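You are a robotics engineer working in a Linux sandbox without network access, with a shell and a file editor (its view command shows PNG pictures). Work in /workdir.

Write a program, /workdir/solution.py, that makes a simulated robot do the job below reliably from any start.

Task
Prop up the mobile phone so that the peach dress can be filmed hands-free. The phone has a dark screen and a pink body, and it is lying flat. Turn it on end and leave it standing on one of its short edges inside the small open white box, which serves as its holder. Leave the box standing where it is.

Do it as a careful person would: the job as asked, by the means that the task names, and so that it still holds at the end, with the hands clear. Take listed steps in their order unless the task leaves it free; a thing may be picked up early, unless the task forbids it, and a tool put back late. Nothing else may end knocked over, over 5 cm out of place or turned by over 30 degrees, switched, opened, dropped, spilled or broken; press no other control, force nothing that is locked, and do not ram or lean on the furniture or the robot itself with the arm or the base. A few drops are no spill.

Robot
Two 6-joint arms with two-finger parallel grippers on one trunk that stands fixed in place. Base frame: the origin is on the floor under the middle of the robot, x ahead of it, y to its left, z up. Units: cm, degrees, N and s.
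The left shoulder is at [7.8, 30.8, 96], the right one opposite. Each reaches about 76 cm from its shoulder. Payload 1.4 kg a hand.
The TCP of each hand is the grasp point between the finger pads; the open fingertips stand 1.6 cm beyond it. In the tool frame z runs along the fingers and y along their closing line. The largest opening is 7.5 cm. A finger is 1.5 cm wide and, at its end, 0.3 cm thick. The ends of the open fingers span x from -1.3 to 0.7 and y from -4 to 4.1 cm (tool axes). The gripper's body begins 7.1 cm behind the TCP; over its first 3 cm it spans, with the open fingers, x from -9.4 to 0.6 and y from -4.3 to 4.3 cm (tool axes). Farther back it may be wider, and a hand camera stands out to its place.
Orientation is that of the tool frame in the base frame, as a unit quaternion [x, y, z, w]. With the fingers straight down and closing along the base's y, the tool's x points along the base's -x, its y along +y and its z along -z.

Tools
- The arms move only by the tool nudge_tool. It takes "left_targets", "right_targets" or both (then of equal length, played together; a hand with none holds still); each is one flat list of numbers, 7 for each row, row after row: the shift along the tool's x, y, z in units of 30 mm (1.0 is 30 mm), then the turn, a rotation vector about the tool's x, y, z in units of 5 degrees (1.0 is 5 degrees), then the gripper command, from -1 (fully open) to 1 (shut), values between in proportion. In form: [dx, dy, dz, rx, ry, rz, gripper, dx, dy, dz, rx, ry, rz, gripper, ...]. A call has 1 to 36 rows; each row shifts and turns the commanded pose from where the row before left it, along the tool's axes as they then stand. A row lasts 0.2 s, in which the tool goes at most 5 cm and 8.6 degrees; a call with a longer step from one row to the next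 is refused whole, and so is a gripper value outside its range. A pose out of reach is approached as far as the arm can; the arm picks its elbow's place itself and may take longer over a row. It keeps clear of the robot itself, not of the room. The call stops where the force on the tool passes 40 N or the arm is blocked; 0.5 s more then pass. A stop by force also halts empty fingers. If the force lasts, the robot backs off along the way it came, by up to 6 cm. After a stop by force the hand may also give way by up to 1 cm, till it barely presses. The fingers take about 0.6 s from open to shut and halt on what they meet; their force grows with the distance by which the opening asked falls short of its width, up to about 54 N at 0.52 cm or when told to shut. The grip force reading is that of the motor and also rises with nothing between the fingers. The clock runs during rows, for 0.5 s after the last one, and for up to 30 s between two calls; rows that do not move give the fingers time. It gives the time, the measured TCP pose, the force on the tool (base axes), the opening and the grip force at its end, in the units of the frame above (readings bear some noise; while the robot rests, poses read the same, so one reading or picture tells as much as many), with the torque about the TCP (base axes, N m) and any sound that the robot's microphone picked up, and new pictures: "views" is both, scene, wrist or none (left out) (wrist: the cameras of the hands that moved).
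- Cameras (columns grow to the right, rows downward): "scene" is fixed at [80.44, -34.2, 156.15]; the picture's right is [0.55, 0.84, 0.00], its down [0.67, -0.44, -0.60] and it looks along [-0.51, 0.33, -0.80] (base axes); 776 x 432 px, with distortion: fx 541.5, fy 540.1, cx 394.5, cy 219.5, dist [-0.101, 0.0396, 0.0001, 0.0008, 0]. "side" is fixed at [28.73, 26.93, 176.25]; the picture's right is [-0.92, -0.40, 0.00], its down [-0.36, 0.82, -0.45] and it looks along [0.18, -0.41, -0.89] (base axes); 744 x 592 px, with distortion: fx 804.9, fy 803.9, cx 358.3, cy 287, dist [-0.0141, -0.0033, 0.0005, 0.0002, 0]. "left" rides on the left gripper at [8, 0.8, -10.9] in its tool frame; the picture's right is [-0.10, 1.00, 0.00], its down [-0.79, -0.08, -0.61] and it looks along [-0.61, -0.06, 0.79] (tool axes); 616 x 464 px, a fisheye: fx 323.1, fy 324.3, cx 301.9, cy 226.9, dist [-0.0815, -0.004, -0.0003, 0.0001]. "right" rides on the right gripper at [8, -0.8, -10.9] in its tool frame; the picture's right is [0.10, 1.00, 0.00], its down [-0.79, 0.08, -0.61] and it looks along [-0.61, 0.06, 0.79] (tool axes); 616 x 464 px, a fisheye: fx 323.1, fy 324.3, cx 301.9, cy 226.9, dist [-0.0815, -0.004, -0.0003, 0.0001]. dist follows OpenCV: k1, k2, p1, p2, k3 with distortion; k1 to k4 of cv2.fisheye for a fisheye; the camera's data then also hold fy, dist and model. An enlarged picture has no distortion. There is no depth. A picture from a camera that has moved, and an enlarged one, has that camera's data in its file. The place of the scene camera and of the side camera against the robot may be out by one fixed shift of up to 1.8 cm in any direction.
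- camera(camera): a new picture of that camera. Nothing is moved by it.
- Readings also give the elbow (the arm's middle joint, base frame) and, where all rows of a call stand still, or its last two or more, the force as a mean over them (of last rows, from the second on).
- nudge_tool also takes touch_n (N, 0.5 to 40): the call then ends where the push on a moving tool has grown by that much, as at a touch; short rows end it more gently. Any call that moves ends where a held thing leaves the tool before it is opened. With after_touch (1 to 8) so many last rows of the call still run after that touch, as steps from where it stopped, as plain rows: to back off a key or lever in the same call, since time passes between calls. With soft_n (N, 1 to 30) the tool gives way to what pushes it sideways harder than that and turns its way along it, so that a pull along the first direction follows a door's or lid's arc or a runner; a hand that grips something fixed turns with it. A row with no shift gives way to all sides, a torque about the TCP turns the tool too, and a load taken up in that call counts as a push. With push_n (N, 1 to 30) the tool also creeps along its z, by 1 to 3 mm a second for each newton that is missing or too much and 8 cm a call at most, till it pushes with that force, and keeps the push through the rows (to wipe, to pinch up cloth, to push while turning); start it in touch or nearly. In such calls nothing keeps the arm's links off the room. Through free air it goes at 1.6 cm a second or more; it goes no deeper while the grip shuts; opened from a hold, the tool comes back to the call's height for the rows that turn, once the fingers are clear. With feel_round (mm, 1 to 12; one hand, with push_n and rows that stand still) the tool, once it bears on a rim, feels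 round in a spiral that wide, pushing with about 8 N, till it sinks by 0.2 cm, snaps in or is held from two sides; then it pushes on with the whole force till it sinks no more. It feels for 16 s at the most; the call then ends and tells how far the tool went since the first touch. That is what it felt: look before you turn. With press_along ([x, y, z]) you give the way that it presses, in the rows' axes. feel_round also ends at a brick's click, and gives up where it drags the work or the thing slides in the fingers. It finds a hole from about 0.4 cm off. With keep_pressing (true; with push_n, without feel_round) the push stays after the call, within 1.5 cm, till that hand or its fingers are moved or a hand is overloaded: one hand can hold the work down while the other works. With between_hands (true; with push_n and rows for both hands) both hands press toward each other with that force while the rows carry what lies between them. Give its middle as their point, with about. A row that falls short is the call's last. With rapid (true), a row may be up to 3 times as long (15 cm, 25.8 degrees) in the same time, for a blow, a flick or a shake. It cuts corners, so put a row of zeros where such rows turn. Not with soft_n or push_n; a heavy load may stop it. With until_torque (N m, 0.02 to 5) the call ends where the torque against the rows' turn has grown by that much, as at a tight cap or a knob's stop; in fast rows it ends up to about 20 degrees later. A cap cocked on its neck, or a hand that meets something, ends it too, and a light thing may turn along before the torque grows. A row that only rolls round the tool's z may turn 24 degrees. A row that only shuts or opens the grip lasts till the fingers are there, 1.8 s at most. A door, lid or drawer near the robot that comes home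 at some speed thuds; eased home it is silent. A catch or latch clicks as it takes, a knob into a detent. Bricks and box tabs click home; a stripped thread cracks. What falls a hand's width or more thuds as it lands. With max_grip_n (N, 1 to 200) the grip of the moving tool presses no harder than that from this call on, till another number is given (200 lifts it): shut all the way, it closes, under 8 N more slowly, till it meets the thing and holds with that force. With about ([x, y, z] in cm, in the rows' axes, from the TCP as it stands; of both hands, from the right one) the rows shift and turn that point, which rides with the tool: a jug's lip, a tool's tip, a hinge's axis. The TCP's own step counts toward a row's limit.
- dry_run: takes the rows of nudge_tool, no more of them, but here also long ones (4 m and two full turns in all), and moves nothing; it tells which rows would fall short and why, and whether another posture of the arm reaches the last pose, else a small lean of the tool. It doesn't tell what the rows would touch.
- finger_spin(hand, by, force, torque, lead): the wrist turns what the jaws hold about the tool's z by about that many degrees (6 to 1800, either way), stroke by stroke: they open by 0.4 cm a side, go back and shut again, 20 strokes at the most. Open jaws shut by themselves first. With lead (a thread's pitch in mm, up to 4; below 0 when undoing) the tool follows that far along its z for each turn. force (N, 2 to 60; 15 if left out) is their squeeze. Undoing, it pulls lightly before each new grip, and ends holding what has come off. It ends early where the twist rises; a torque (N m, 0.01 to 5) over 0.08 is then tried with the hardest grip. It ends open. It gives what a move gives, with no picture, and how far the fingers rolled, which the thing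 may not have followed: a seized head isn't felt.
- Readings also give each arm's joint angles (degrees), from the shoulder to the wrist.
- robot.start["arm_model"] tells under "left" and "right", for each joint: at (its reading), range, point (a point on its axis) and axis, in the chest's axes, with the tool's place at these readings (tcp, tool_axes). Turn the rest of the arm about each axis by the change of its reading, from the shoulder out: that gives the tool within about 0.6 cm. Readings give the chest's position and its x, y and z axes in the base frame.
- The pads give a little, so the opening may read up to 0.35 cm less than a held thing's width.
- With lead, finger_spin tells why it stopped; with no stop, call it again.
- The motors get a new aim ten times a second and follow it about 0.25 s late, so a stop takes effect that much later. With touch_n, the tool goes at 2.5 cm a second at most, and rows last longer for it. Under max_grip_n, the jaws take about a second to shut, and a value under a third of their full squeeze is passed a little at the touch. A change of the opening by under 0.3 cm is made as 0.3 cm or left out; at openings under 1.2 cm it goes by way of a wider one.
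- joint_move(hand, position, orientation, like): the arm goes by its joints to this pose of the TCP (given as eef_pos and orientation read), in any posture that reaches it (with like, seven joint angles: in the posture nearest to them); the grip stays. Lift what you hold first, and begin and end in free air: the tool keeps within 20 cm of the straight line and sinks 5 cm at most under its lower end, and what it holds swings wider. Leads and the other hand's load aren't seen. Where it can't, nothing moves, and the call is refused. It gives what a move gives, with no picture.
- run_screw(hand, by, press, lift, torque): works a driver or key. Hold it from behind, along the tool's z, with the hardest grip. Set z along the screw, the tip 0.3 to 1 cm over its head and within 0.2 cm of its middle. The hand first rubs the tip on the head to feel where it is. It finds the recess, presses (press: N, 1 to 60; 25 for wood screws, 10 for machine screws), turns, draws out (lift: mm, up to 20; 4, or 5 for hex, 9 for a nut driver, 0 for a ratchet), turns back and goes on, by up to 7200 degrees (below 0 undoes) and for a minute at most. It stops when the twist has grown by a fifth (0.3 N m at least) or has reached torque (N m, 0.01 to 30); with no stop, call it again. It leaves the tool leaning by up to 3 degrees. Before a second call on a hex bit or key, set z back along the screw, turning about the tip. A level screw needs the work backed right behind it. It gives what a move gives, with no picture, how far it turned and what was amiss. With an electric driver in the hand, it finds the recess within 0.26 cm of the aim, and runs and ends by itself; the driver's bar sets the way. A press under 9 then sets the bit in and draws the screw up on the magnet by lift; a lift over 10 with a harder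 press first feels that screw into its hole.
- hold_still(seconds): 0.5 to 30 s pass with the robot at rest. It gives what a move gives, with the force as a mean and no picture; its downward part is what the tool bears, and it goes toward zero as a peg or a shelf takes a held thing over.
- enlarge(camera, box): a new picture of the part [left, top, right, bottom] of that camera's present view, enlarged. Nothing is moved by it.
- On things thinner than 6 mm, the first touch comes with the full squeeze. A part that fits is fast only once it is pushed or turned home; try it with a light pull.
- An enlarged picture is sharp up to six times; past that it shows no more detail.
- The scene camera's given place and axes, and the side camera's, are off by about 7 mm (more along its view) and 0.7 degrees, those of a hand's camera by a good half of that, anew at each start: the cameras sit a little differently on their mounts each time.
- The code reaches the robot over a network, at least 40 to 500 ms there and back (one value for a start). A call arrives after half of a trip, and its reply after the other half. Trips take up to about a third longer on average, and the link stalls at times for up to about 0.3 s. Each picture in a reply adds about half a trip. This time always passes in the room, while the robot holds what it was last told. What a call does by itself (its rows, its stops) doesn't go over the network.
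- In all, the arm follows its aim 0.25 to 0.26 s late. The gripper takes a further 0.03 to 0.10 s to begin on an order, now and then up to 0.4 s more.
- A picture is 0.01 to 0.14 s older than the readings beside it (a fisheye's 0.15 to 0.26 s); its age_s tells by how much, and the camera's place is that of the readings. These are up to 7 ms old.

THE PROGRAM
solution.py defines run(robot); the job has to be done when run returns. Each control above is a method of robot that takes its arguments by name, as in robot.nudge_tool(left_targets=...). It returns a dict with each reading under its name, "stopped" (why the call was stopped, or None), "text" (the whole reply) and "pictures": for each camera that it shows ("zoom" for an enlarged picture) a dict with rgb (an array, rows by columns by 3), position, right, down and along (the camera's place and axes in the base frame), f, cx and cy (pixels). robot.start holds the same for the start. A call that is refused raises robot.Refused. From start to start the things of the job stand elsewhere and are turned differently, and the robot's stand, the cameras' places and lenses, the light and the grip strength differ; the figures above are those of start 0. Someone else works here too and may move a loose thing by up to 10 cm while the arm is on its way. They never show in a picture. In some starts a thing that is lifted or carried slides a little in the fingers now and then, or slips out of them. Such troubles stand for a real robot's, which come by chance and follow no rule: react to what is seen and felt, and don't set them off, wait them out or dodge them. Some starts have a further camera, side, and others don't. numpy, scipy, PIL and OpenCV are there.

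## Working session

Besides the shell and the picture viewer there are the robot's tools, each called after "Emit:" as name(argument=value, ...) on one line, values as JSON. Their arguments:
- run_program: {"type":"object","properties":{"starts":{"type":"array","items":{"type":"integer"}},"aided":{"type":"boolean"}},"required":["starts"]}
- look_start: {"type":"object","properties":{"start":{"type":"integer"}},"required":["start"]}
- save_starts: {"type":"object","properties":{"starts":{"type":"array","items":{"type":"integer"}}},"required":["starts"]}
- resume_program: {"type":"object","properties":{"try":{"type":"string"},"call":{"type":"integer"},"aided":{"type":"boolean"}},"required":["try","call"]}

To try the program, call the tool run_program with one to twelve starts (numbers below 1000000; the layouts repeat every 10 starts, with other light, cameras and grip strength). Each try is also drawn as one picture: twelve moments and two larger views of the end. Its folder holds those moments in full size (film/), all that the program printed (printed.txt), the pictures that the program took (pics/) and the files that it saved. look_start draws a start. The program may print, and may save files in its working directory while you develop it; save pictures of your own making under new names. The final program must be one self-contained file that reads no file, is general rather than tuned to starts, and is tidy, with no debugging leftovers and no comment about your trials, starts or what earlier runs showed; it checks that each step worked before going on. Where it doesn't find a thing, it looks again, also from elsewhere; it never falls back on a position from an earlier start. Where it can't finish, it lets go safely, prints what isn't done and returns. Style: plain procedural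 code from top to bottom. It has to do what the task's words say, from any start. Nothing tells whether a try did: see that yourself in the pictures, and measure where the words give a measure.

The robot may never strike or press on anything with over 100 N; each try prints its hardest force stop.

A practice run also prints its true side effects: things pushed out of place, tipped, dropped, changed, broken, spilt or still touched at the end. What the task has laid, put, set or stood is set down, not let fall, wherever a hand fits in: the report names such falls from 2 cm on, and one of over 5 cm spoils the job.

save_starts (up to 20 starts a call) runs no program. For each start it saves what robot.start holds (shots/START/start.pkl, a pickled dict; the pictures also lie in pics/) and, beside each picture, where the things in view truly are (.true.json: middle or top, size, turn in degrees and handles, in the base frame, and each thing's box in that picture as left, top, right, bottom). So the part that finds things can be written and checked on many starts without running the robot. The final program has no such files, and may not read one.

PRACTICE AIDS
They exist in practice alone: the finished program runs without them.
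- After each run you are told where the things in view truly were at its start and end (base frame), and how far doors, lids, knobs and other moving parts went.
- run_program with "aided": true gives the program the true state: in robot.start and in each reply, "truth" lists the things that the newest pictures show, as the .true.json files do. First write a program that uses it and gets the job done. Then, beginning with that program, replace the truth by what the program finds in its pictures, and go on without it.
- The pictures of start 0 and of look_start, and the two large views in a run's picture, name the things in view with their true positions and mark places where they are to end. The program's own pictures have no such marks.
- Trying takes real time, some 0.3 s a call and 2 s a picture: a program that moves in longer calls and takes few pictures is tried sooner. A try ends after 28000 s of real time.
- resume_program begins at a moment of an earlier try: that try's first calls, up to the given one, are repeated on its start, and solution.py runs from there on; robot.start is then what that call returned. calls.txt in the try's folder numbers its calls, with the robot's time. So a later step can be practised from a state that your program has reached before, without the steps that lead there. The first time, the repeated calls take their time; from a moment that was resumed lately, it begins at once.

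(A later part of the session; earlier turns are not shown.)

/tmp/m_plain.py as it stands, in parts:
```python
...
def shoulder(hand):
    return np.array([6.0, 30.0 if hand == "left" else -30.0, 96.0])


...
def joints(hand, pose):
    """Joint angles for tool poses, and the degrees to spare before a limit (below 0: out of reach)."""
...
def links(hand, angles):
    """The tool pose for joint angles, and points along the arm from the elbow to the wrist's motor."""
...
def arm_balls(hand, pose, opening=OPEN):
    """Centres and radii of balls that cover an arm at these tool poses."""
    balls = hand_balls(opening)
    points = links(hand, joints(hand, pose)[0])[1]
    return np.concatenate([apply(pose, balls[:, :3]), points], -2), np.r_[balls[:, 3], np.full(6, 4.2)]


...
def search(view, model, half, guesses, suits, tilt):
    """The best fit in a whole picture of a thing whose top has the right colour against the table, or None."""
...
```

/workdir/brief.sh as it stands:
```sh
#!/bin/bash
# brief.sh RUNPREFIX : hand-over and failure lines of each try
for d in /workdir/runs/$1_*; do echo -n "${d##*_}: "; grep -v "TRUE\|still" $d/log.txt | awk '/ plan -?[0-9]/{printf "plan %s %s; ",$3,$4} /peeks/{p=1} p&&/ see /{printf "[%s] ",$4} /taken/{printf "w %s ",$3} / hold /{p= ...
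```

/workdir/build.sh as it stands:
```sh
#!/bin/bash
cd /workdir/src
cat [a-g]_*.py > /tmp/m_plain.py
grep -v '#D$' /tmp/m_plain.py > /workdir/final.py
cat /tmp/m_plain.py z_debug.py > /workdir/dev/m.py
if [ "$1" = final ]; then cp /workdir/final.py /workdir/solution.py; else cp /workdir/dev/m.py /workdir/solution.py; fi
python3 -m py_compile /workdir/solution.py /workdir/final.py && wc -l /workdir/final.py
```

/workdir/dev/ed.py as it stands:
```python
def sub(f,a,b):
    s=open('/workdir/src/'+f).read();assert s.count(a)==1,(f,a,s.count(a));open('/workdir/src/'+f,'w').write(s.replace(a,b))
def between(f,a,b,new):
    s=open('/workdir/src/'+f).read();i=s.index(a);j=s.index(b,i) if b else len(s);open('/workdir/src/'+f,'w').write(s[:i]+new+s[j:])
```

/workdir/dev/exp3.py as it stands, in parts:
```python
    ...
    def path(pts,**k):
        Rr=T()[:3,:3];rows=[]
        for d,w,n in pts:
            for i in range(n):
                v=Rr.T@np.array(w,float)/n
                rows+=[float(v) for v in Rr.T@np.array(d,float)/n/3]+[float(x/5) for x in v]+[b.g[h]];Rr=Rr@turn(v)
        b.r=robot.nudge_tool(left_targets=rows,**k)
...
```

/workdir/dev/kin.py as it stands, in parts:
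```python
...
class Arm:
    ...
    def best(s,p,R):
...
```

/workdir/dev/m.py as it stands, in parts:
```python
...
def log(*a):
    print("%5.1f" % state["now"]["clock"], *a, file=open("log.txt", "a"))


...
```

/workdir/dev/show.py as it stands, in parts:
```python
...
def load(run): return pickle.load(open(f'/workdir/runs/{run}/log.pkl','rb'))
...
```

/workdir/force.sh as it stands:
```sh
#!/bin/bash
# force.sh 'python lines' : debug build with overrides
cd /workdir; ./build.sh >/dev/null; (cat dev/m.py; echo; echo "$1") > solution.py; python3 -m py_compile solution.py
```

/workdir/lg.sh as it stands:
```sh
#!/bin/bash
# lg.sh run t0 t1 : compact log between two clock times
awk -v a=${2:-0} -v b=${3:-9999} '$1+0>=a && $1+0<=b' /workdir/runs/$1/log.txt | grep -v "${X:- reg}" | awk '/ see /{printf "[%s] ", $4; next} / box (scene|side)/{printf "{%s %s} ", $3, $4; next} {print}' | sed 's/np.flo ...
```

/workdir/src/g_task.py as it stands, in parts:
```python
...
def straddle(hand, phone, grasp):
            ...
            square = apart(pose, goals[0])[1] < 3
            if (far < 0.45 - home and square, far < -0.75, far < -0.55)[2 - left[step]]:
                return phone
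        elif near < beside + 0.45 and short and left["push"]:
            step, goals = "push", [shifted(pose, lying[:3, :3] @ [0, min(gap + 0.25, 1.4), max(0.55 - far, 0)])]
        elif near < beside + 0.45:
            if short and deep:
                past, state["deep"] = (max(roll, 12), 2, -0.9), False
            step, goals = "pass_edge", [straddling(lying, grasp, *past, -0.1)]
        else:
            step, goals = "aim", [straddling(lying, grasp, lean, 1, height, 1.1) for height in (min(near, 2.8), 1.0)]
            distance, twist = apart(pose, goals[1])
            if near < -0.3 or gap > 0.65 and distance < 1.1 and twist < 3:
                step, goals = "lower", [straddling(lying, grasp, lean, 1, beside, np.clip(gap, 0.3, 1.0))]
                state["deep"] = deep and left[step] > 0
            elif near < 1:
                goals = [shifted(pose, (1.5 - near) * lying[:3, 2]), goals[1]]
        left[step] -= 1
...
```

Emit:
run_program(starts=[77,78,79,80,81,82,83,84,85,86])

```text
start 77: the program ran to its end; ended at 130 s after 88 calls; force stops 0; side effects: none; picture: runs/037_start77/film.png
truly, at the start (base frame, cm): phone middle [49.0, 6.0, 84.6], turned -90.0 degrees; small gift box top [48.8, -18.8, 80.3], turned 75.0 degrees; small gift box middle [48.8, -18.8, 84.8], turned 75.0 degrees; tape dispenser middle [47.0, -41.0, 83.6], turned -90.0 degrees; record key middle [49.0, 0.2, 85.2], slid to -0.0 (shut 0.0, open 0.2); glasses case lid middle [49.0, 6.0, 83.5], turned to -0.0 degrees (shut 0.0, open 105.0); glasses case middle [49.0, 6.0, 81.0], turned -90.0 degrees; polish dauber middle [67.0, -18.0, 83.7], turned -90.0 degrees; third bench drawer middle [55.8, -11.3, 67.3], slid to -0.0 (shut 0.0, open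 34.0); polish lid middle [68.0, -9.0, 81.5], turned -90.0 degrees; polish tin middle [68.0, -9.0, 80.8], turned -90.0 degrees; second bench drawer middle [55.8, 39.2, 67.3], slid to 0.0 (shut 0.0, open 34.0)
truly, at the end (base frame, cm): phone middle [48.7, -19.8, 87.8], turned -106.0 degrees; small gift box top [48.8, -18.8, 80.3], turned 75.0 degrees; tape dispenser middle [47.0, -41.0, 83.6], turned -90.0 degrees; small gift box middle [48.8, -18.8, 84.8], turned 75.0 degrees; record key middle [48.8, -19.2, 82.0], slid to -0.0 (shut 0.0, open 0.2); glasses case lid middle [49.2, 6.0, 83.5], turned to -0.0 degrees (shut 0.0, open 105.0); glasses case middle [49.2, 6.0, 81.0], turned -89.0 degrees; second bench drawer middle [55.8, 39.2, 67.3], slid to 0.0 (shut 0.0, open 34.0)
truly, parts that move: record key slides from 0 (shut) to 2 (open) mm: -0 at the start, -0 to -0 on the way, -0 at the end; glasses case lid turns from 0 (shut) to 105 (open) degrees: -0 at the start, -0 to -0 on the way, -0 at the end; third bench drawer slides from 0 (shut) to 340 (open) mm: -0 at the start, -0 to -0 on the way, -0 at the end; second bench drawer slides from 0 (shut) to 340 (open) mm: 0 at the start, 0 to 0 on the way, 0 at the end
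The phone stands in the box.

start 78: the program ran to its end; ended at 167 s after 93 calls; force stops 0; side effects: none; picture: runs/037_start78/film.png
truly, at the start (base frame, cm): phone middle [54.0, 6.0, 84.6], turned -90.0 degrees; small gift box top [46.2, -22.1, 80.3], turned -3.0 degrees; small gift box middle [46.2, -22.1, 84.8], turned -3.0 degrees; tape dispenser middle [52.0, -41.0, 83.6], turned -90.0 degrees; record key middle [54.0, 0.2, 85.2], slid to -0.0 (shut 0.0, open 0.2); glasses case lid middle [54.0, 6.0, 83.5], turned to -0.0 degrees (shut 0.0, open 105.0); glasses case middle [54.0, 6.0, 81.0], turned -90.0 degrees; polish dauber middle [72.0, -18.0, 83.7], turned -90.0 degrees; third bench drawer middle [60.8, -11.3, 67.3], slid to -0.0 (shut 0.0, open 34.0)
truly, at the end (base frame, cm): phone middle [47.1, -22.1, 87.8], turned -175.0 degrees; small gift box top [46.3, -22.1, 80.3], turned -4.0 degrees; small gift box middle [46.3, -22.1, 84.8], turned -4.0 degrees; tape dispenser middle [52.0, -41.0, 83.6], turned -90.0 degrees; glasses case lid middle [54.4, 6.2, 83.5], turned to -0.0 degrees (shut 0.0, open 105.0)
truly, parts that move: record key slides from 0 (shut) to 2 (open) mm: -0 at the start, -0 to -0 on the way, -0 at the end; glasses case lid turns from 0 (shut) to 105 (open) degrees: -0 at the start, -0 to -0 on the way, -0 at the end; third bench drawer slides from 0 (shut) to 340 (open) mm: -0 at the start, -0 to -0 on the way, -0 at the end; second bench drawer slides from 0 (shut) to 340 (open) mm: 0 at the start, 0 to 0 on the way, 0 at the end
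The phone stands in the box.

start 79: the program ran to its end; ended at 139 s after 85 calls; force stops 0; side effects: none; picture: runs/037_start79/film.png
truly, at the start (base frame, cm): phone middle [49.0, 1.0, 84.6], turned -90.0 degrees; small gift box top [48.0, -16.5, 80.3], turned 113.0 degrees; small gift box middle [48.0, -16.5, 84.8], turned 113.0 degrees; glasses case lid middle [49.0, 1.0, 83.5], turned to -0.0 degrees (shut 0.0, open 105.0); record key middle [49.0, -4.8, 85.2], slid to -0.0 (shut 0.0, open 0.2); glasses case middle [49.0, 1.0, 81.0], turned -90.0 degrees; tape dispenser middle [47.0, -46.0, 83.6], turned -90.0 degrees; polish dauber middle [67.0, -23.0, 83.7], turned -90.0 degrees; third bench drawer middle [55.8, -16.3, 67.3], slid to -0.0 (shut 0.0, open 34.0); polish lid middle [68.0, -14.0, 81.5], turned -90.0 degrees; polish tin middle [68.0, -14.0, 80.8], turned -90.0 degrees
truly, at the end (base frame, cm): phone middle [48.3, -15.5, 87.8], turned -76.0 degrees; small gift box top [48.0, -16.5, 80.3], turned 113.0 degrees; tape dispenser middle [47.0, -46.0, 83.6], turned -90.0 degrees; small gift box middle [48.0, -16.5, 84.8], turned 113.0 degrees; record key middle [48.5, -16.0, 82.0], slid to -0.0 (shut 0.0, open 0.2); second bench drawer middle [55.8, 34.2, 67.3], slid to 0.0 (shut 0.0, open 34.0)
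truly, parts that move: glasses case lid turns from 0 (shut) to 105 (open) degrees: -0 at the start, -0 to -0 on the way, -0 at the end; record key slides from 0 (shut) to 2 (open) mm: -0 at the start, -0 to -0 on the way, -0 at the end; third bench drawer slides from 0 (shut) to 340 (open) mm: -0 at the start, -0 to -0 on the way, -0 at the end; second bench drawer slides from 0 (shut) to 340 (open) mm: 0 at the start, 0 to 0 on the way, 0 at the end
The phone stands in the box.

start 80: the program ran to its end; ended at 137 s after 91 calls; force stops 0; side effects: none; picture: runs/037_start80/film.png
truly, at the start (base frame, cm): phone middle [54.0, 6.0, 84.6], turned -90.0 degrees; small gift box top [44.9, -25.6, 80.3], turned -177.0 degrees; small gift box middle [44.9, -25.6, 84.8], turned -177.0 degrees; tape dispenser middle [52.0, -41.0, 83.6], turned -90.0 degrees; record key middle [54.0, 0.2, 85.2], slid to -0.0 (shut 0.0, open 0.2); glasses case lid middle [54.0, 6.0, 83.5], turned to -0.0 degrees (shut 0.0, open 105.0); glasses case middle [54.0, 6.0, 81.0], turned -90.0 degrees; polish dauber middle [72.0, -18.0, 83.7], turned -90.0 degrees; third bench drawer middle [60.8, -11.3, 67.3], slid to -0.0 (shut 0.0, open 34.0)
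truly, at the end (base frame, cm): phone middle [43.6, -25.3, 87.7], turned -6.0 degrees; small gift box top [44.9, -25.6, 80.3], turned -177.0 degrees; small gift box middle [44.9, -25.6, 84.8], turned -177.0 degrees; record key middle [45.4, -25.5, 82.2], slid to -0.0 (shut 0.0, open 0.2); tape dispenser middle [52.0, -41.0, 83.6], turned -90.0 degrees; glasses case lid middle [54.3, 6.2, 83.5], turned to -0.0 degrees (shut 0.0, open 105.0)
truly, parts that move: record key slides from 0 (shut) to 2 (open) mm: -0 at the start, -0 to -0 on the way, -0 at the end; glasses case lid turns from 0 (shut) to 105 (open) degrees: -0 at the start, -0 to -0 on the way, -0 at the end; third bench drawer slides from 0 (shut) to 340 (open) mm: -0 at the start, -0 to -0 on the way, -0 at the end; second bench drawer slides from 0 (shut) to 340 (open) mm: 0 at the start, 0 to 0 on the way, 0 at the end
The phone stands in the box.

start 81: the program ran to its end; ended at 136 s after 84 calls; force stops 0; side effects: none; picture: runs/037_start81/film.png
truly, at the start (base frame, cm): phone middle [49.0, 1.0, 84.6], turned -90.0 degrees; small gift box top [40.9, -21.1, 80.3], turned 166.0 degrees; small gift box middle [40.9, -21.1, 84.8], turned 166.0 degrees; record key middle [49.0, -4.8, 85.2], slid to -0.0 (shut 0.0, open 0.2); glasses case lid middle [49.0, 1.0, 83.5], turned to -0.0 degrees (shut 0.0, open 105.0); tape dispenser middle [47.0, -46.0, 83.6], turned -90.0 degrees; glasses case middle [49.0, 1.0, 81.0], turned -90.0 degrees; polish dauber middle [67.0, -23.0, 83.7], turned -90.0 degrees; third bench drawer middle [55.8, -16.3, 67.3], slid to -0.0 (shut 0.0, open 34.0); polish lid middle [68.0, -14.0, 81.5], turned -90.0 degrees; polish tin middle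 [68.0, -14.0, 80.8], turned -90.0 degrees; second bench drawer middle [55.8, 34.2, 67.3], slid to 0.0 (shut 0.0, open 34.0)
truly, at the end (base frame, cm): phone middle [39.9, -20.9, 87.8], turned -14.0 degrees; small gift box top [40.9, -21.1, 80.3], turned 166.0 degrees; small gift box middle [40.9, -21.1, 84.8], turned 166.0 degrees; record key middle [39.4, -20.7, 82.0], slid to -0.0 (shut 0.0, open 0.2); tape dispenser middle [47.0, -46.0, 83.6], turned -90.0 degrees; second bench drawer middle [55.8, 34.2, 67.3], slid to 0.0 (shut 0.0, open 34.0)
truly, parts that move: record key slides from 0 (shut) to 2 (open) mm: -0 at the start, -0 to -0 on the way, -0 at the end; glasses case lid turns from 0 (shut) to 105 (open) degrees: -0 at the start, -0 to -0 on the way, -0 at the end; third bench drawer slides from 0 (shut) to 340 (open) mm: -0 at the start, -0 to -0 on the way, -0 at the end; second bench drawer slides from 0 (shut) to 340 (open) mm: 0 at the start, 0 to 0 on the way, 0 at the end
The phone stands in the box.

start 82: the program ran to its end; ended at 138 s after 96 calls; force stops 0; side effects: none; picture: runs/037_start82/film.png
truly, at the start (base frame, cm): phone middle [54.0, 6.0, 84.6], turned -90.0 degrees; small gift box top [44.9, -18.2, 80.3], turned -76.0 degrees; small gift box middle [44.9, -18.2, 84.8], turned -76.0 degrees; tape dispenser middle [52.0, -41.0, 83.6], turned -90.0 degrees; record key middle [54.0, 0.2, 85.2], slid to -0.0 (shut 0.0, open 0.2); glasses case lid middle [54.0, 6.0, 83.5], turned to -0.0 degrees (shut 0.0, open 105.0); glasses case middle [54.0, 6.0, 81.0], turned -90.0 degrees; polish dauber middle [72.0, -18.0, 83.7], turned -90.0 degrees; third bench drawer middle [60.8, -11.3, 67.3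], slid to -0.0 (shut 0.0, open 34.0)
truly, at the end (base frame, cm): phone middle [45.8, -19.1, 87.8], turned -108.0 degrees; small gift box top [44.9, -18.2, 80.3], turned -76.0 degrees; small gift box middle [44.9, -18.2, 84.8], turned -76.0 degrees; tape dispenser middle [52.0, -41.0, 83.6], turned -90.0 degrees; record key middle [45.6, -18.5, 82.0], slid to -0.0 (shut 0.0, open 0.2); glasses case lid middle [54.7, 6.0, 83.5], turned to -0.0 degrees (shut 0.0, open 105.0)
truly, parts that move: record key slides from 0 (shut) to 2 (open) mm: -0 at the start, -0 to -0 on the way, -0 at the end; glasses case lid turns from 0 (shut) to 105 (open) degrees: -0 at the start, -0 to -0 on the way, -0 at the end; third bench drawer slides from 0 (shut) to 340 (open) mm: -0 at the start, -0 to -0 on the way, -0 at the end; second bench drawer slides from 0 (shut) to 340 (open) mm: 0 at the start, 0 to 0 on the way, 0 at the end
The phone stands in the box.

start 83: the program ran to its end; ended at 162 s after 89 calls; force stops 0; side effects: none; picture: runs/037_start83/film.png
truly, at the start (base frame, cm): phone middle [54.0, 11.0, 84.6], turned -90.0 degrees; small gift box top [52.6, -9.2, 80.3], turned -81.0 degrees; small gift box middle [52.6, -9.2, 84.8], turned -81.0 degrees; record key middle [54.0, 5.2, 85.2], slid to -0.0 (shut 0.0, open 0.2); glasses case lid middle [54.0, 11.0, 83.5], turned to -0.0 degrees (shut 0.0, open 105.0); glasses case middle [54.0, 11.0, 81.0], turned -90.0 degrees; tape dispenser middle [52.0, -36.0, 83.6], turned -90.0 degrees
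truly, at the end (base frame, cm): phone middle [53.4, -10.0, 87.8], turned -86.0 degrees; small gift box top [52.7, -9.2, 80.3], turned -81.0 degrees; tape dispenser middle [52.0, -36.0, 83.6], turned -90.0 degrees; glasses case lid middle [54.5, 11.0, 83.5], turned to -0.0 degrees (shut 0.0, open 105.0); small gift box middle [52.7, -9.2, 84.8], turned -81.0 degrees; glasses case middle [54.5, 11.0, 81.0], turned -89.0 degrees; record key middle [53.3, -9.4, 82.0], slid to -0.0 (shut 0.0, open 0.2)
truly, parts that move: record key slides from 0 (shut) to 2 (open) mm: -0 at the start, -0 to -0 on the way, -0 at the end; glasses case lid turns from 0 (shut) to 105 (open) degrees: -0 at the start, -0 to -0 on the way, -0 at the end; third bench drawer slides from 0 (shut) to 340 (open) mm: -0 at the start, -0 to -0 on the way, -0 at the end; second bench drawer slides from 0 (shut) to 340 (open) mm: 0 at the start, 0 to 0 on the way, 0 at the end
The phone stands in the box.

start 84: the program ran to its end; ended at 144 s after 99 calls; force stops 0; side effects: none; picture: runs/037_start84/film.png
truly, at the start (base frame, cm): phone middle [59.0, 11.0, 84.6], turned -90.0 degrees; small gift box top [52.8, -6.4, 80.3], turned 109.0 degrees; small gift box middle [52.8, -6.4, 84.8], turned 109.0 degrees; glasses case lid middle [59.0, 11.0, 83.5], turned to -0.0 degrees (shut 0.0, open 105.0); record key middle [59.0, 5.2, 85.2], slid to -0.0 (shut 0.0, open 0.2); glasses case middle [59.0, 11.0, 81.0], turned -90.0 degrees; tape dispenser middle [57.0, -36.0, 83.6], turned -90.0 degrees
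truly, at the end (base frame, cm): phone middle [53.7, -7.0, 87.8], turned -84.0 degrees; small gift box top [52.8, -6.4, 80.3], turned 109.0 degrees; tape dispenser middle [57.0, -36.0, 83.6], turned -90.0 degrees; small gift box middle [52.8, -6.4, 84.8], turned 109.0 degrees; record key middle [53.5, -6.4, 82.0], slid to -0.0 (shut 0.0, open 0.2)
truly, parts that move: glasses case lid turns from 0 (shut) to 105 (open) degrees: -0 at the start, -0 to -0 on the way, -0 at the end; record key slides from 0 (shut) to 2 (open) mm: -0 at the start, -0 to -0 on the way, -0 at the end; second bench drawer slides from 0 (shut) to 340 (open) mm: 0 at the start, 0 to 0 on the way, 0 at the end; third bench drawer slides from 0 (shut) to 340 (open) mm: -0 at the start, -0 to -0 on the way, -0 at the end
The phone stands in the box.

start 85: the program ran to its end; ended at 152 s after 93 calls; force stops 0; side effects: none; picture: runs/037_start85/film.png
truly, at the start (base frame, cm): phone middle [54.0, 11.0, 84.6], turned -90.0 degrees; small gift box top [47.6, -2.8, 80.3], turned 105.0 degrees; small gift box middle [47.6, -2.8, 84.8], turned 105.0 degrees; record key middle [54.0, 5.2, 85.2], slid to -0.0 (shut 0.0, open 0.2); glasses case lid middle [54.0, 11.0, 83.5], turned to -0.0 degrees (shut 0.0, open 105.0); glasses case middle [54.0, 11.0, 81.0], turned -90.0 degrees; tape dispenser middle [52.0, -36.0, 83.6], turned -90.0 degrees
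truly, at the end (base frame, cm): phone middle [48.1, -3.7, 87.8], turned -76.0 degrees; small gift box top [47.6, -2.8, 80.3], turned 105.0 degrees; tape dispenser middle [52.0, -36.0, 83.6], turned -90.0 degrees; glasses case lid middle [53.9, 11.4, 83.5], turned to -0.0 degrees (shut 0.0, open 105.0); glasses case middle [53.9, 11.4, 81.0], turned -89.0 degrees; small gift box middle [47.6, -2.8, 84.8], turned 105.0 degrees; record key middle [48.0, -3.1, 82.0], slid to -0.0 (shut 0.0, open 0.2)
truly, parts that move: record key slides from 0 (shut) to 2 (open) mm: -0 at the start, -0 to -0 on the way, -0 at the end; glasses case lid turns from 0 (shut) to 105 (open) degrees: -0 at the start, -0 to -0 on the way, -0 at the end; third bench drawer slides from 0 (shut) to 340 (open) mm: -0 at the start, -0 to -0 on the way, -0 at the end; second bench drawer slides from 0 (shut) to 340 (open) mm: 0 at the start, 0 to 0 on the way, 0 at the end
The phone stands in the box.

start 86: the program ran to its end; ended at 235 s after 156 calls; force stops 0; side effects: none; picture: runs/037_start86/film.png
truly, at the start (base frame, cm): phone middle [54.0, 1.0, 84.6], turned -90.0 degrees; small gift box top [49.1, -30.4, 80.3], turned 26.0 degrees; small gift box middle [49.1, -30.4, 84.8], turned 26.0 degrees; record key middle [54.0, -4.8, 85.2], slid to -0.0 (shut 0.0, open 0.2); tape dispenser middle [52.0, -46.0, 83.6], turned -90.0 degrees; glasses case lid middle [54.0, 1.0, 83.5], turned to -0.0 degrees (shut 0.0, open 105.0); glasses case middle [54.0, 1.0, 81.0], turned -90.0 degrees; polish dauber middle [72.0, -23.0, 83.7], turned -90.0 degrees; third bench drawer middle [60.8, -16.3, 67.3], slid to -0.0 (shut 0.0, open 34.0); second bench drawer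 middle [60.8, 34.2, 67.3], slid to 0.0 (shut 0.0, open 34.0)
truly, at the end (base frame, cm): phone middle [47.6, -31.7, 87.8], turned 26.0 degrees; small gift box top [49.1, -30.4, 80.3], turned 26.0 degrees; small gift box middle [49.1, -30.4, 84.8], turned 26.0 degrees; tape dispenser middle [52.0, -46.0, 83.6], turned -90.0 degrees
truly, parts that move: record key slides from 0 (shut) to 2 (open) mm: -0 at the start, -0 to -0 on the way, -0 at the end; glasses case lid turns from 0 (shut) to 105 (open) degrees: -0 at the start, -0 to -0 on the way, -0 at the end; third bench drawer slides from 0 (shut) to 340 (open) mm: -0 at the start, -0 to -0 on the way, -0 at the end; second bench drawer slides from 0 (shut) to 340 (open) mm: 0 at the start, 0 to 0 on the way, 0 at the end
failed at 44
failed at 96
The phone stands in the box.
```

```bash
cd /workdir; ./brief.sh 037 | cut -c1-330; X=' reg\|still\| box \| rel \|tips' W=130 ./lg.sh 037_start82 90 140
```

```text
start77: plan 0.6 left; [0.38] [0.41] [0.41] w 1.05 [0.34] hold 5.06; put 3.2(0,-4); 
start78: plan 0.0 left; [0.32] [0.48] [0.34] [0.43] [0.42] w 1.04 [0.42] hold 5.65; put 3.6(-12,-4); STOP(right , approached as far as the arm can: row 12 (row 12: jo) 
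start79: plan 0.3 left; [0.46] [0.52] [0.61] w 1.04 [0.50] hold 5.82; put 4.0(180,-4); 
start80: plan -0.5 left; [0.35] [0.45] [0.45] [0.35] [0.35] [0.34] w 1.04 [0.24] hold 5.48; put 2.2(-12,-9); 
start81: plan 0.6 left; [0.39] [0.45] [0.44] w 1.05 [0.37] hold 5.57; put 3.9(0,4); 
start82: plan 0.2 left; [0.37] [0.42] [0.46] [0.44] w 1.04 [0.46] hold 6.16; put 2.9(0,-4); 
start83: plan -0.0 left; [0.37] [0.35] [0.44] w 1.04 [0.42] hold 5.83; put 3.0(0,-4); 
start84: plan -2.2 left; STOP(right , approached as far as the arm can: row 36 (row 36: th) [0.35] [0.55] [0.32] [0.51] [0.55] [0.53] w 1.05 [0.49] hold 5.82; put 2.9(0,-4); 
start85: plan 0.1 left; [0.44] [0.41] [0.36] [0.34] w 1.05 [0.40] hold 4.82; put 3.0(0,-4); 
start86: plan -0.8 left; STOP(left stopped in row 10 (left hand): the held thing left the ) FAIL@43.8 be picked up; plan -0.7 left; STOP(left stopped in row 9 (left hand): the held thing left the t) FAIL@96.2 be passed to; plan 0.2 left; [0.30] [0.37] [0.39] [0.39] w 1.05 [0.35] hold 5.29; put 3.6(180,4); 
 91.5 travel right -0.3 3 0 19
 96.1 height 13.1 miss [0.08 5.51 0. ] 4.1 [3.1, -0.2, -0.1]
101.2 height 11.3 miss [0.37 0.48 0. ] 0.7 [-0.2, -2.2, 0.1]
104.5 height 11.0 miss [0.01 0.12 0. ] 0.3 [-1.2, -0.8, 0.6]
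108.2 height 6.9 miss [0.29 0.19 0. ] 0.1 [-0.4, 1.0, 0.3]
111.5 height 3.3 miss [0.21 0.18 0. ] 0.4 [-1.0, 0.9, 1.6]
114.3 height 1.5 miss [0.1 0.15 0. ] 0.5 [0.1, 1.0, 1.0]
117.1 height 0.3 miss [0.01 0.65 0. ] 1.1 [-0.2, 0.9, 2.1]
123.6 travel right -0.1 3 0 18
128.0 travel left -1.0 0 0 30
```

View /workdir/runs/037_start82/film.png

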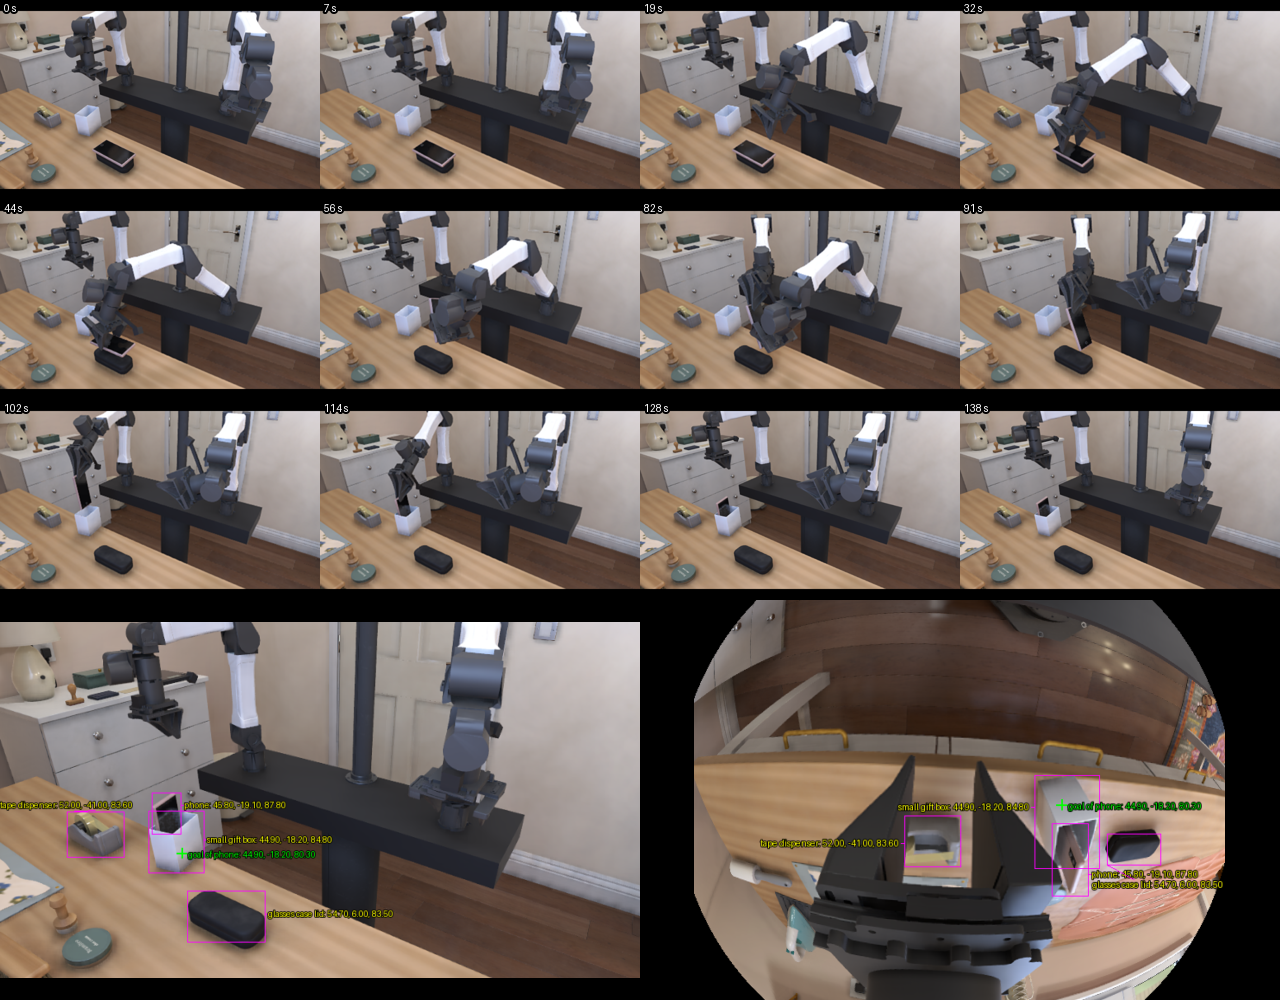

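```bash
cd /workdir; awk '$2>82 && $2<89' runs/034_start70/calls.txt; ./force.sh "$(cat dev/resume_ov.txt)
    follow('left', [shifted(tool('left'), inward('left', tool('left'))), backed(shifted(tool('left'), 3 * Z + inward('left', tool('left'))), 6)], pace=0.7)
    park('left')"
```

```text
50 83.1 s nudge_tool
51 83.2 s enlarge
52 85.3 s nudge_tool
53 85.4 s enlarge
54 88.1 s nudge_tool
55 88.2 s enlarge
```

Emit:
resume_program(try="034_start70", call=53, aided=true)

```text
start 70: the program ran to its end; ended at 310 s after 144 calls; force stops 0; side effects: none; picture: runs/038_start70/film.png
truly, at the start (base frame, cm): phone middle [54.0, 6.0, 84.6], turned -90.0 degrees; small gift box top [44.9, -25.6, 80.3], turned -177.0 degrees; small gift box middle [44.9, -25.6, 84.8], turned -177.0 degrees; record key middle [54.0, 0.2, 85.2], slid to -0.0 (shut 0.0, open 0.2); glasses case lid middle [54.0, 6.0, 83.5], turned to -0.0 degrees (shut 0.0, open 105.0); tape dispenser middle [52.0, -41.0, 83.6], turned -90.0 degrees; glasses case middle [54.0, 6.0, 81.0], turned -90.0 degrees
truly, at the end (base frame, cm): phone middle [44.2, -25.6, 87.8], turned -3.0 degrees; small gift box top [44.9, -25.6, 80.3], turned -177.0 degrees; small gift box middle [44.9, -25.6, 84.8], turned -177.0 degrees; record key middle [44.8, -25.7, 82.0], slid to -0.0 (shut 0.0, open 0.2); tape dispenser middle [52.0, -41.0, 83.6], turned -90.0 degrees
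truly, parts that move: record key slides from 0 (shut) to 2 (open) mm: -0 at the start, -0 to -0 on the way, -0 at the end; glasses case lid turns from 0 (shut) to 105 (open) degrees: -0 at the start, -0 to -0 on the way, -0 at the end; second bench drawer slides from 0 (shut) to 340 (open) mm: 0 at the start, 0 to 0 on the way, 0 at the end; third bench drawer slides from 0 (shut) to 340 (open) mm: -0 at the start, -0 to -0 on the way, -0 at the end
failed at 168
The phone stands in the box.
```

```bash
cd /workdir; X=' reg\|still\| box \| rel \|height' W=130 ./lg.sh 038_start70 90 225
```

```text
 90.4 travel left 0.0 0 0 27
 96.7 TRUE phone [54.7, 6.8, 84.6] -86.0 0
 96.7 phone scene 0.45 [51.98 8.71 83.34] [0.04 0. 1. ] 94.0 [0.91 0.01]
 96.7 phone side 0.53 [54.31 8.5 83.49] [-0.01 -0.01 1. ] 94.0 [0.75 0.03]
 96.7 plan 0.1 left [-1. 0. 0.] [ 0.98 0. -0.17]
107.9 travel left 0.0 0 0 23
113.4 TRUE glasses case [54.2, 6.1, 81.0] -89.0 0
113.4 mount left 0.76 [-0.49 -0.38 0.23] [-0.13 -0.06 0.05]
[0.44] 113.4 plan [-1. 0. 0.] [ 0.94 0. -0.34]
113.4 roll ((2.2), np.int64(12))
113.4 tips [6.1 7.42 9.48] along -11.31 spare 35 [-4.3, 2.3, -0.9]
[0.47] 121.9 tips [0.99 1.75 4.16] along 0.40 spare 31 [-2.9, 3.0, 1.0]
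[0.43] 124.8 tips [ 1.32 -1.5 0.8 ] along 0.64 spare 35 [0.4, -0.4, 1.8]
[0.45] 126.8 tips [ 0.44 -1.92 0.32] along 0.67 spare 30 [-6.3, 3.2, -0.1]
[0.44] 128.6 tips [ 0.41 -1.9 0.24] along 0.74 spare 27 [-7.4, 2.6, -0.3]
131.0 TRUE phone [55.9, 6.9, 84.6] -82.0 0
131.0 TRUE glasses case [55.4, 6.2, 81.0] -85.0 0
[0.41] 131.0 tips [ 0.28 -1.6 0.13] along 0.59 spare 18 [-6.9, 3.3, -0.4]
133.1 TRUE phone [56.4, 6.9, 84.6] -79.0 1
133.1 TRUE glasses case [55.9, 6.1, 81.1] -82.0 1
[0.42] 133.1 tips [ 0.28 -1.59 0.13] along 0.55 spare 15 [-8.0, 1.7, 2.4]
135.1 TRUE phone [57.6, 7.3, 84.6] -75.0 1
135.1 TRUE glasses case [57.1, 6.5, 81.1] -78.0 0
[0.42] 135.1 tips [ 0.29 -1.6 0.12] along 0.53 spare 10 [-7.3, 2.1, 4.4]
139.7 TRUE phone [57.0, 8.0, 84.6] -73.0 0
[0.41] 139.7 plan [-1. 0. 0.] [ 0.79 0. -0.62]
139.7 roll ((2.8666666666666667), np.int64(2))
139.7 tips [4.3 4.58 5.5 ] along -9.30 spare 29 [2.9, -2.3, 0.3]
[0.44] 147.0 tips [1.35 2.71 4.09] along -0.24 spare 36 [0.7, 0.4, 1.3]
[0.43] 149.0 tips [1.08 1.23 2.64] along 0.28 spare 36 [0.4, 0.9, 1.3]
[0.37] 151.2 tips [ 1.21 -0.94 0.48] along 0.11 spare 38 [-0.5, -0.2, 1.1]
[0.38] 153.2 tips [ 0.35 -1.23 0.21] along 0.61 spare 33 [-7.2, 1.4, -0.3]
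[0.39] 155.0 tips [ 0.02 -1.06 0.3 ] along 0.57 spare 30 [-6.5, 2.4, -1.2]
[0.38] 157.6 tips [ 0.04 -0.83 -0.4 ] along 0.20 spare 19 [-8.2, 2.0, -0.7]
159.2 TRUE phone [57.4, 8.3, 84.6] -73.0 0
[0.37] 159.2 tips [ 0.04 -0.83 -0.5 ] along 0.10 spare 19 [-1.8, 0.0, 0.9]
[0.38] 160.8 tips [ 0.03 -0.87 -0.57] along 0.08 spare 19 [-2.6, 0.4, 1.1]
[0.38] 162.4 tips [ 0.03 -0.89 -0.64] along 0.08 spare 19 [-7.8, 0.7, 2.1]
164.0 shut 7.25
167.2 stopped left stopped in row 12 (left hand): the held thing left the tool; the commanded pose is now the measured one
168.3 FAILED the phone could not be picked up
168.3 travel left 0.0 0 0 27
174.6 TRUE phone [55.7, 9.0, 84.6] -76.0 0
174.6 phone scene 0.53 [53.36 11.68 84.25] [ 0.02 -0.01 1. ] 104.0 [0.96 0.02]
174.6 phone side 0.49 [55.35 10.71 83.47] [-0.01 -0.01 1. ] 104.0 [0.8 0.03]
174.6 plan -0.3 left [-1. 0. 0.] [ 0.98 0. -0.17]
188.0 travel left 0.0 0 0 21
193.0 mount left 0.83 [-0.02 -0. 0.03] [-0.04 -0.06 -0.02]
[0.41] 193.0 plan [-1. 0. 0.] [ 0.87 0. -0.5 ]
193.0 roll ((2.466666666666667), np.int64(8))
193.0 tips [4.6 7.45 9.64] along -12.13 spare 36 [0.3, 0.8, 1.3]
[0.43] 201.5 tips [1.47 1.81 4.06] along 0.16 spare 41 [0.4, 0.3, 2.0]
[0.40] 204.3 tips [ 1.42 -1.87 0.43] along 0.61 spare 46 [-0.2, -0.4, 1.9]
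[0.38] 206.3 tips [ 0.41 -2.06 0.23] along 0.58 spare 42 [-6.0, 1.0, -1.1]
[0.40] 208.1 tips [ 0.01 -2. 0.23] along 0.70 spare 39 [-7.1, 0.4, -1.1]
210.1 TRUE phone [56.3, 9.2, 84.6] -74.0 0
[0.40] 210.1 tips [ 0. -2.44 -0.13] along 0.53 spare 40 [-0.6, -0.5, 1.1]
[0.38] 211.9 tips [-0.07 -3.28 -0.88] along 0.10 spare 41 [0.3, -1.1, 1.5]
[0.45] 215.1 tips [ 0.02 -3. -1.95] along -0.37 spare 24 [-6.6, 1.8, 0.1]
217.2 shut 7.28
220.3 TRUE phone [56.0, 9.7, 89.7] -74.0 3
[0.41] 220.3 meeting 0.8 [52.65 11.72 93.96] 40.0 1.0
220.3 travel left -0.3 3 0 23
```

```bash
cd /workdir/dev; python3 - <<'E'
from ed import *
sub('g_task.py','''False
            step, goals = "pass_edge"''','''False
            if far > 0 and gap > (0.35 if short else 0.22):
                return None
            step, goals = "pass_edge"''')
E
cd ..; ./build.sh; python3 - <<'E'
import glob,re
# would the new guard have fired in a straddle that succeeded?
for f in sorted(glob.glob('runs/02[1-8]_*/log.txt')+glob.glob('runs/03[0-8]_*/log.txt')):
    seqs=[];cur=None
    for l in open(f):
        if ' roll ' in l: cur=[];seqs.append([cur,'x'])
        elif ' tips ' in l and cur is not None: cur.append(tuple(map(float,re.search(r'\[(.*?)\]',l).group(1).split())))
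        elif ' shut ' in l: seqs[-1][1]='ok'
    for c,ok in seqs:
        passed=False
        for g,n,fa in c:
            if passed and fa>-0.45 and g>0.12: print(f.split('/')[1],ok,(g,n,fa))
            if n<-0.3 and g<=0.1: passed=True
E
X=' reg\|still\| box \| rel \|tips' W=200 ./lg.sh 037_start84 40 75;  X=' reg\|still\| box \| rel \|tips' W=200 ./lg.sh 037_start78 85 150
```

```text
1230 /workdir/final.py
021_start44 ok (0.14, -2.84, -0.41)
022_start4 ok (0.16, -2.5, -0.19)
023_start34 ok (0.17, -2.74, -0.41)
026_start12 x (0.2, -2.56, -0.24)
026_start12 x (0.22, -2.7, -0.26)
026_start12 x (0.21, -2.72, -0.27)
028_start59 ok (0.19, -2.75, -0.44)
030_start70 ok (0.16, -2.65, -0.36)
032_start70 x (0.23, -2.11, 0.29)
032_start70 x (0.24, -2.22, 0.18)
032_start70 x (0.26, -2.26, 0.16)
032_start70 x (0.33, -2.01, 0.23)
034_start70 x (1.93, -0.36, 1.7)
037_start80 ok (0.16, -2.5, -0.21)
037_start84 ok (0.14, -2.61, -0.29)
 41.3 shut 7.21
[0.50] 44.4 meeting -0.6 [53. 7.24 98.06] -60.0 1.0
 44.4 travel left -0.6 6 0 43
[0.54] 59.0 peeks [(2.9, 28, 0), (2.5, 20, 0), (2.3, 28, -20)]
 59.0 travel right -0.3 0 6 37
 67.1 stopped right , approached as far as the arm can: row 36 (row 36: the arm would meet the other arm; short by 1.1 cm and 1.0 degrees)
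 68.2 mount right 0.63 [ 0.39 -0.23 -0.46] [-0.02 -0.04 0.06]
[0.35] [0.55] 68.2 peeks [(2.9, 28, 0), (2.5, 20, 0), (2.0, 20, 20)]
 68.2 travel right 2.2 0 0 7
 73.9 mount right 0.64 [-0.01 0. 0.03] [-0.02 -0.02 0.01]
[0.32] 
[0.43] [0.42] 94.6 aside 0.07 [-2.7, -2.8, 0.0]
 97.3 taken 1.04 [-3.6, -2.1, -0.1]
[0.42] 97.3 hold [ 5.65 -0.1 -0.03]
102.4 put 3.6 (-12, -4)
102.4 travel left 1.3 0 12 23
112.1 travel right -2.3 10 0 33
119.7 height 15.0 miss [2.62 0.49 0. ] 4.8 [4.1, -0.4, 0.3]
125.5 height 11.2 miss [0.32 0.1 0. ] 1.0 [3.1, -1.3, -0.5]
130.0 height 6.8 miss [0.12 0.05 0. ] 0.1 [4.2, -2.1, -0.9]
134.2 height 3.8 miss [0.27 0.1 0. ] 0.8 [1.0, -1.0, 0.0]
137.9 height 1.6 miss [0.08 0.04 0. ] 0.3 [-0.3, 0.0, -0.4]
141.6 height 0.2 miss [0.09 0.07 0. ] 0.4 [2.2, -1.7, 3.6]
148.7 stopped right , approached as far as the arm can: row 12 (row 12: joint 4 at its end (1 is at the shoulder); short by 0.7 cm and 0.0 degrees)
150.0 travel right -1.1 0 6 23
```

```bash
cd /workdir; grep -l "would meet" runs/*/log.txt; cd dev; cat show.py | head -40; python3 - <<'E'
from show import *
L=load('037_start84')
for e in L:
    if 60<e['clock']<80:
        a=arm_balls('left',e['tools']['left'],7.2);b=arm_balls('right',e['tools']['right'])
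        d=np.linalg.norm(a[0][:,None]-b[0][None],axis=-1)-a[1][:,None]-b[1]
        i,j=np.unravel_index(d.argmin(),d.shape)
        print(e['n'],e['cam'],round(e['clock']),'%.1f'%d.min(),i,j,a[0][i],b[0][j],joints('left',e['tools']['left'])[0].round(),joints('right',e['tools']['right'])[0].round())
E
ls ../runs/037_start84/film
```

```text
runs/037_start84/log.txt
import sys,pickle
from m import *
from PIL import Image
def draw(view,model,pose,img,col):
    E=model(apply(inverse(pose),view['position']))
    P=apply(pose,E[:,:3])
    for u in project(view,P):
        cv2.circle(img,tuple(int(round(v)) for v in np.clip(u,-1e4,1e4)),2,col,-1)
def corrected(e):
    c=e['cam'];v=e['pic']
    if 'gains' in e: return dict(v,rgb=np.clip(v['rgb']*e['gains'],0,255).astype(np.uint8))
    return moved(v,e['tools'][c]@e['mounts'][c]@inverse(e['tools'][c])) if c in HANDS else v
def load(run): return pickle.load(open(f'/workdir/runs/{run}/log.pkl','rb'))
def montage(ims,cols,w,out='/workdir/v.png'):
    ims=[Image.fromarray(i) for i in ims]
    ims=[i.resize((w,int(i.height*w/i.width)),Image.LANCZOS) for i in ims]
    rows=[ims[i:i+cols] for i in range(0,len(ims),cols)]
    W=Image.new('RGB',(w*cols,sum(max(i.height for i in r) for r in rows)));y=0
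    for r in rows:
        for k,i in enumerate(r): W.paste(i,(k*w,y))
        y+=max(i.height for i in r)
    W.save(out)
if __name__=='__main__':
    ims=[]
    for a in sys.argv[3:]:
        run,idx=a.split(':');L=load(run)
        for i in idx.split(','):
            e=L[int(i)];v=corrected(e);img=v['rgb'].copy()
            for f in e.get('fits',[]):
                pv=moved(v,f['shift']) if 'shift' in f else v
                draw(pv,box_edges if f.get('box') else phone_edges,f['pose'],img,(255,0,0) if f.get('box') else (0,255,0))
            cv2.putText(img,'%s %d %s %.0fs'%(run[-8:],e['n'],e['cam'],e['clock']),(5,22),0,.8,(255,255,0),2)
            ims.append(img)
    montage(ims,int(sys.argv[1]),int(sys.argv[2]))
21 right 68 5.2 13 1 [ 40.51  21.28 118.05] [ 35.64  11.44 117.99] [ 14.  37.  63.  64.  73. 105.] [ 64.  22.  77.  36. 153.  49.]
22 right 68 5.2 13 1 [ 40.51  21.28 118.05] [ 35.64  11.44 117.99] [ 14.  37.  63.  64.  73. 105.] [ 64.  22.  77.  36. 153.  49.]
23 left 68 5.2 13 1 [ 40.51  21.28 118.05] [ 35.64  11.44 117.99] [ 14.  37.  63.  64.  73. 105.] [ 64.  22.  77.  36. 153.  49.]
24 right 74 8.2 12 0 [ 32.05  23.39 117.51] [ 32.37   9.15 113.37] [ 14.  37.  63.  64.  73. 105.] [ 64.   5. 108.  -5. 145.  33.]
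25 right 74 8.2 12 0 [ 32.05  23.39 117.51] [ 32.37   9.15 113.37] [ 14.  37.  63.  64.  73. 105.] [ 64.   5. 108.  -5. 145.  33.]
26 right 79 8.3 9 4 [ 50.06   4.95 111.1 ] [ 41.37  -3.69 108.73] [ 14.  38.  63.  64.  73. 105.] [ 46.   2. 121. -28. 110.  19.]
00_0s.png
01_7s.png
02_21s.png
03_34s.png
04_45s.png
05_67s.png
06_86s.png
07_93s.png
08_106s.png
09_119s.png
10_134s.png
11_144s.png
```

View /workdir/runs/037_start84/film/05_67s.png

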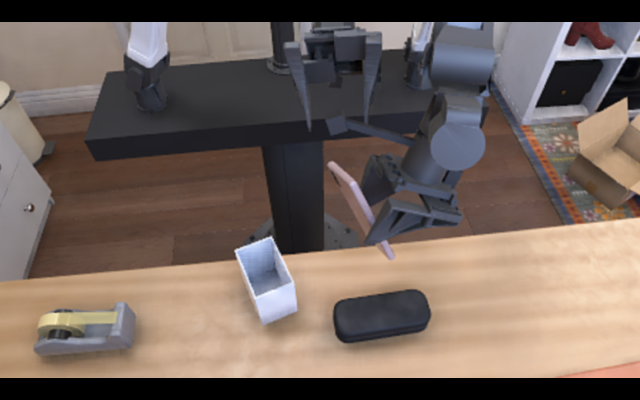

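```bash
cd /workdir/dev; python3 - <<'E'
from show import *
import glob,os
# gap between dense link models at all logged pictures
def dense(hand,pose):
    p=links(hand,joints(hand,pose)[0])[1]
    s=shoulder(hand)
    up=[s+(p[0]-s)*k for k in np.linspace(0.3,1,6)];fo=[p[0]+(p[3]-p[0])*k for k in np.linspace(0,1,12)]
    return np.array(up+fo+[p[4],p[5]])
res=[]
for d in sorted(glob.glob('/workdir/runs/02[18]_*')+glob.glob('/workdir/runs/03[07]_*')):
    L=load(os.path.basename(d));best=(99,)
    for e in L:
        a,b=dense('left',e['tools']['left']),dense('right',e['tools']['right'])
        D=np.linalg.norm(a[:,None]-b[None],axis=-1);i,j=np.unravel_index(D.argmin(),D.shape)
        if D.min()<best[0]: best=(round(D.min(),1),os.path.basename(d),round(e['clock']),int(i),int(j))
    res.append(best)
for r in sorted(res)[:12]: print(r)
E
```

```text
(np.float64(13.4), '037_start84', 68, 9, 19)
(np.float64(14.5), '037_start78', 78, 5, 19)
(np.float64(14.7), '021_start48', 54, 5, 19)
(np.float64(15.2), '028_start58', 66, 5, 19)
(np.float64(15.8), '028_start54', 71, 14, 19)
(np.float64(16.2), '037_start80', 69, 7, 19)
(np.float64(16.3), '037_start77', 66, 5, 19)
(np.float64(16.3), '037_start82', 68, 7, 19)
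(np.float64(16.4), '030_start74', 94, 8, 19)
(np.float64(16.7), '030_start69', 66, 10, 19)
(np.float64(17.1), '021_start51', 57, 5, 19)
(np.float64(17.2), '028_start59', 73, 10, 19)
```

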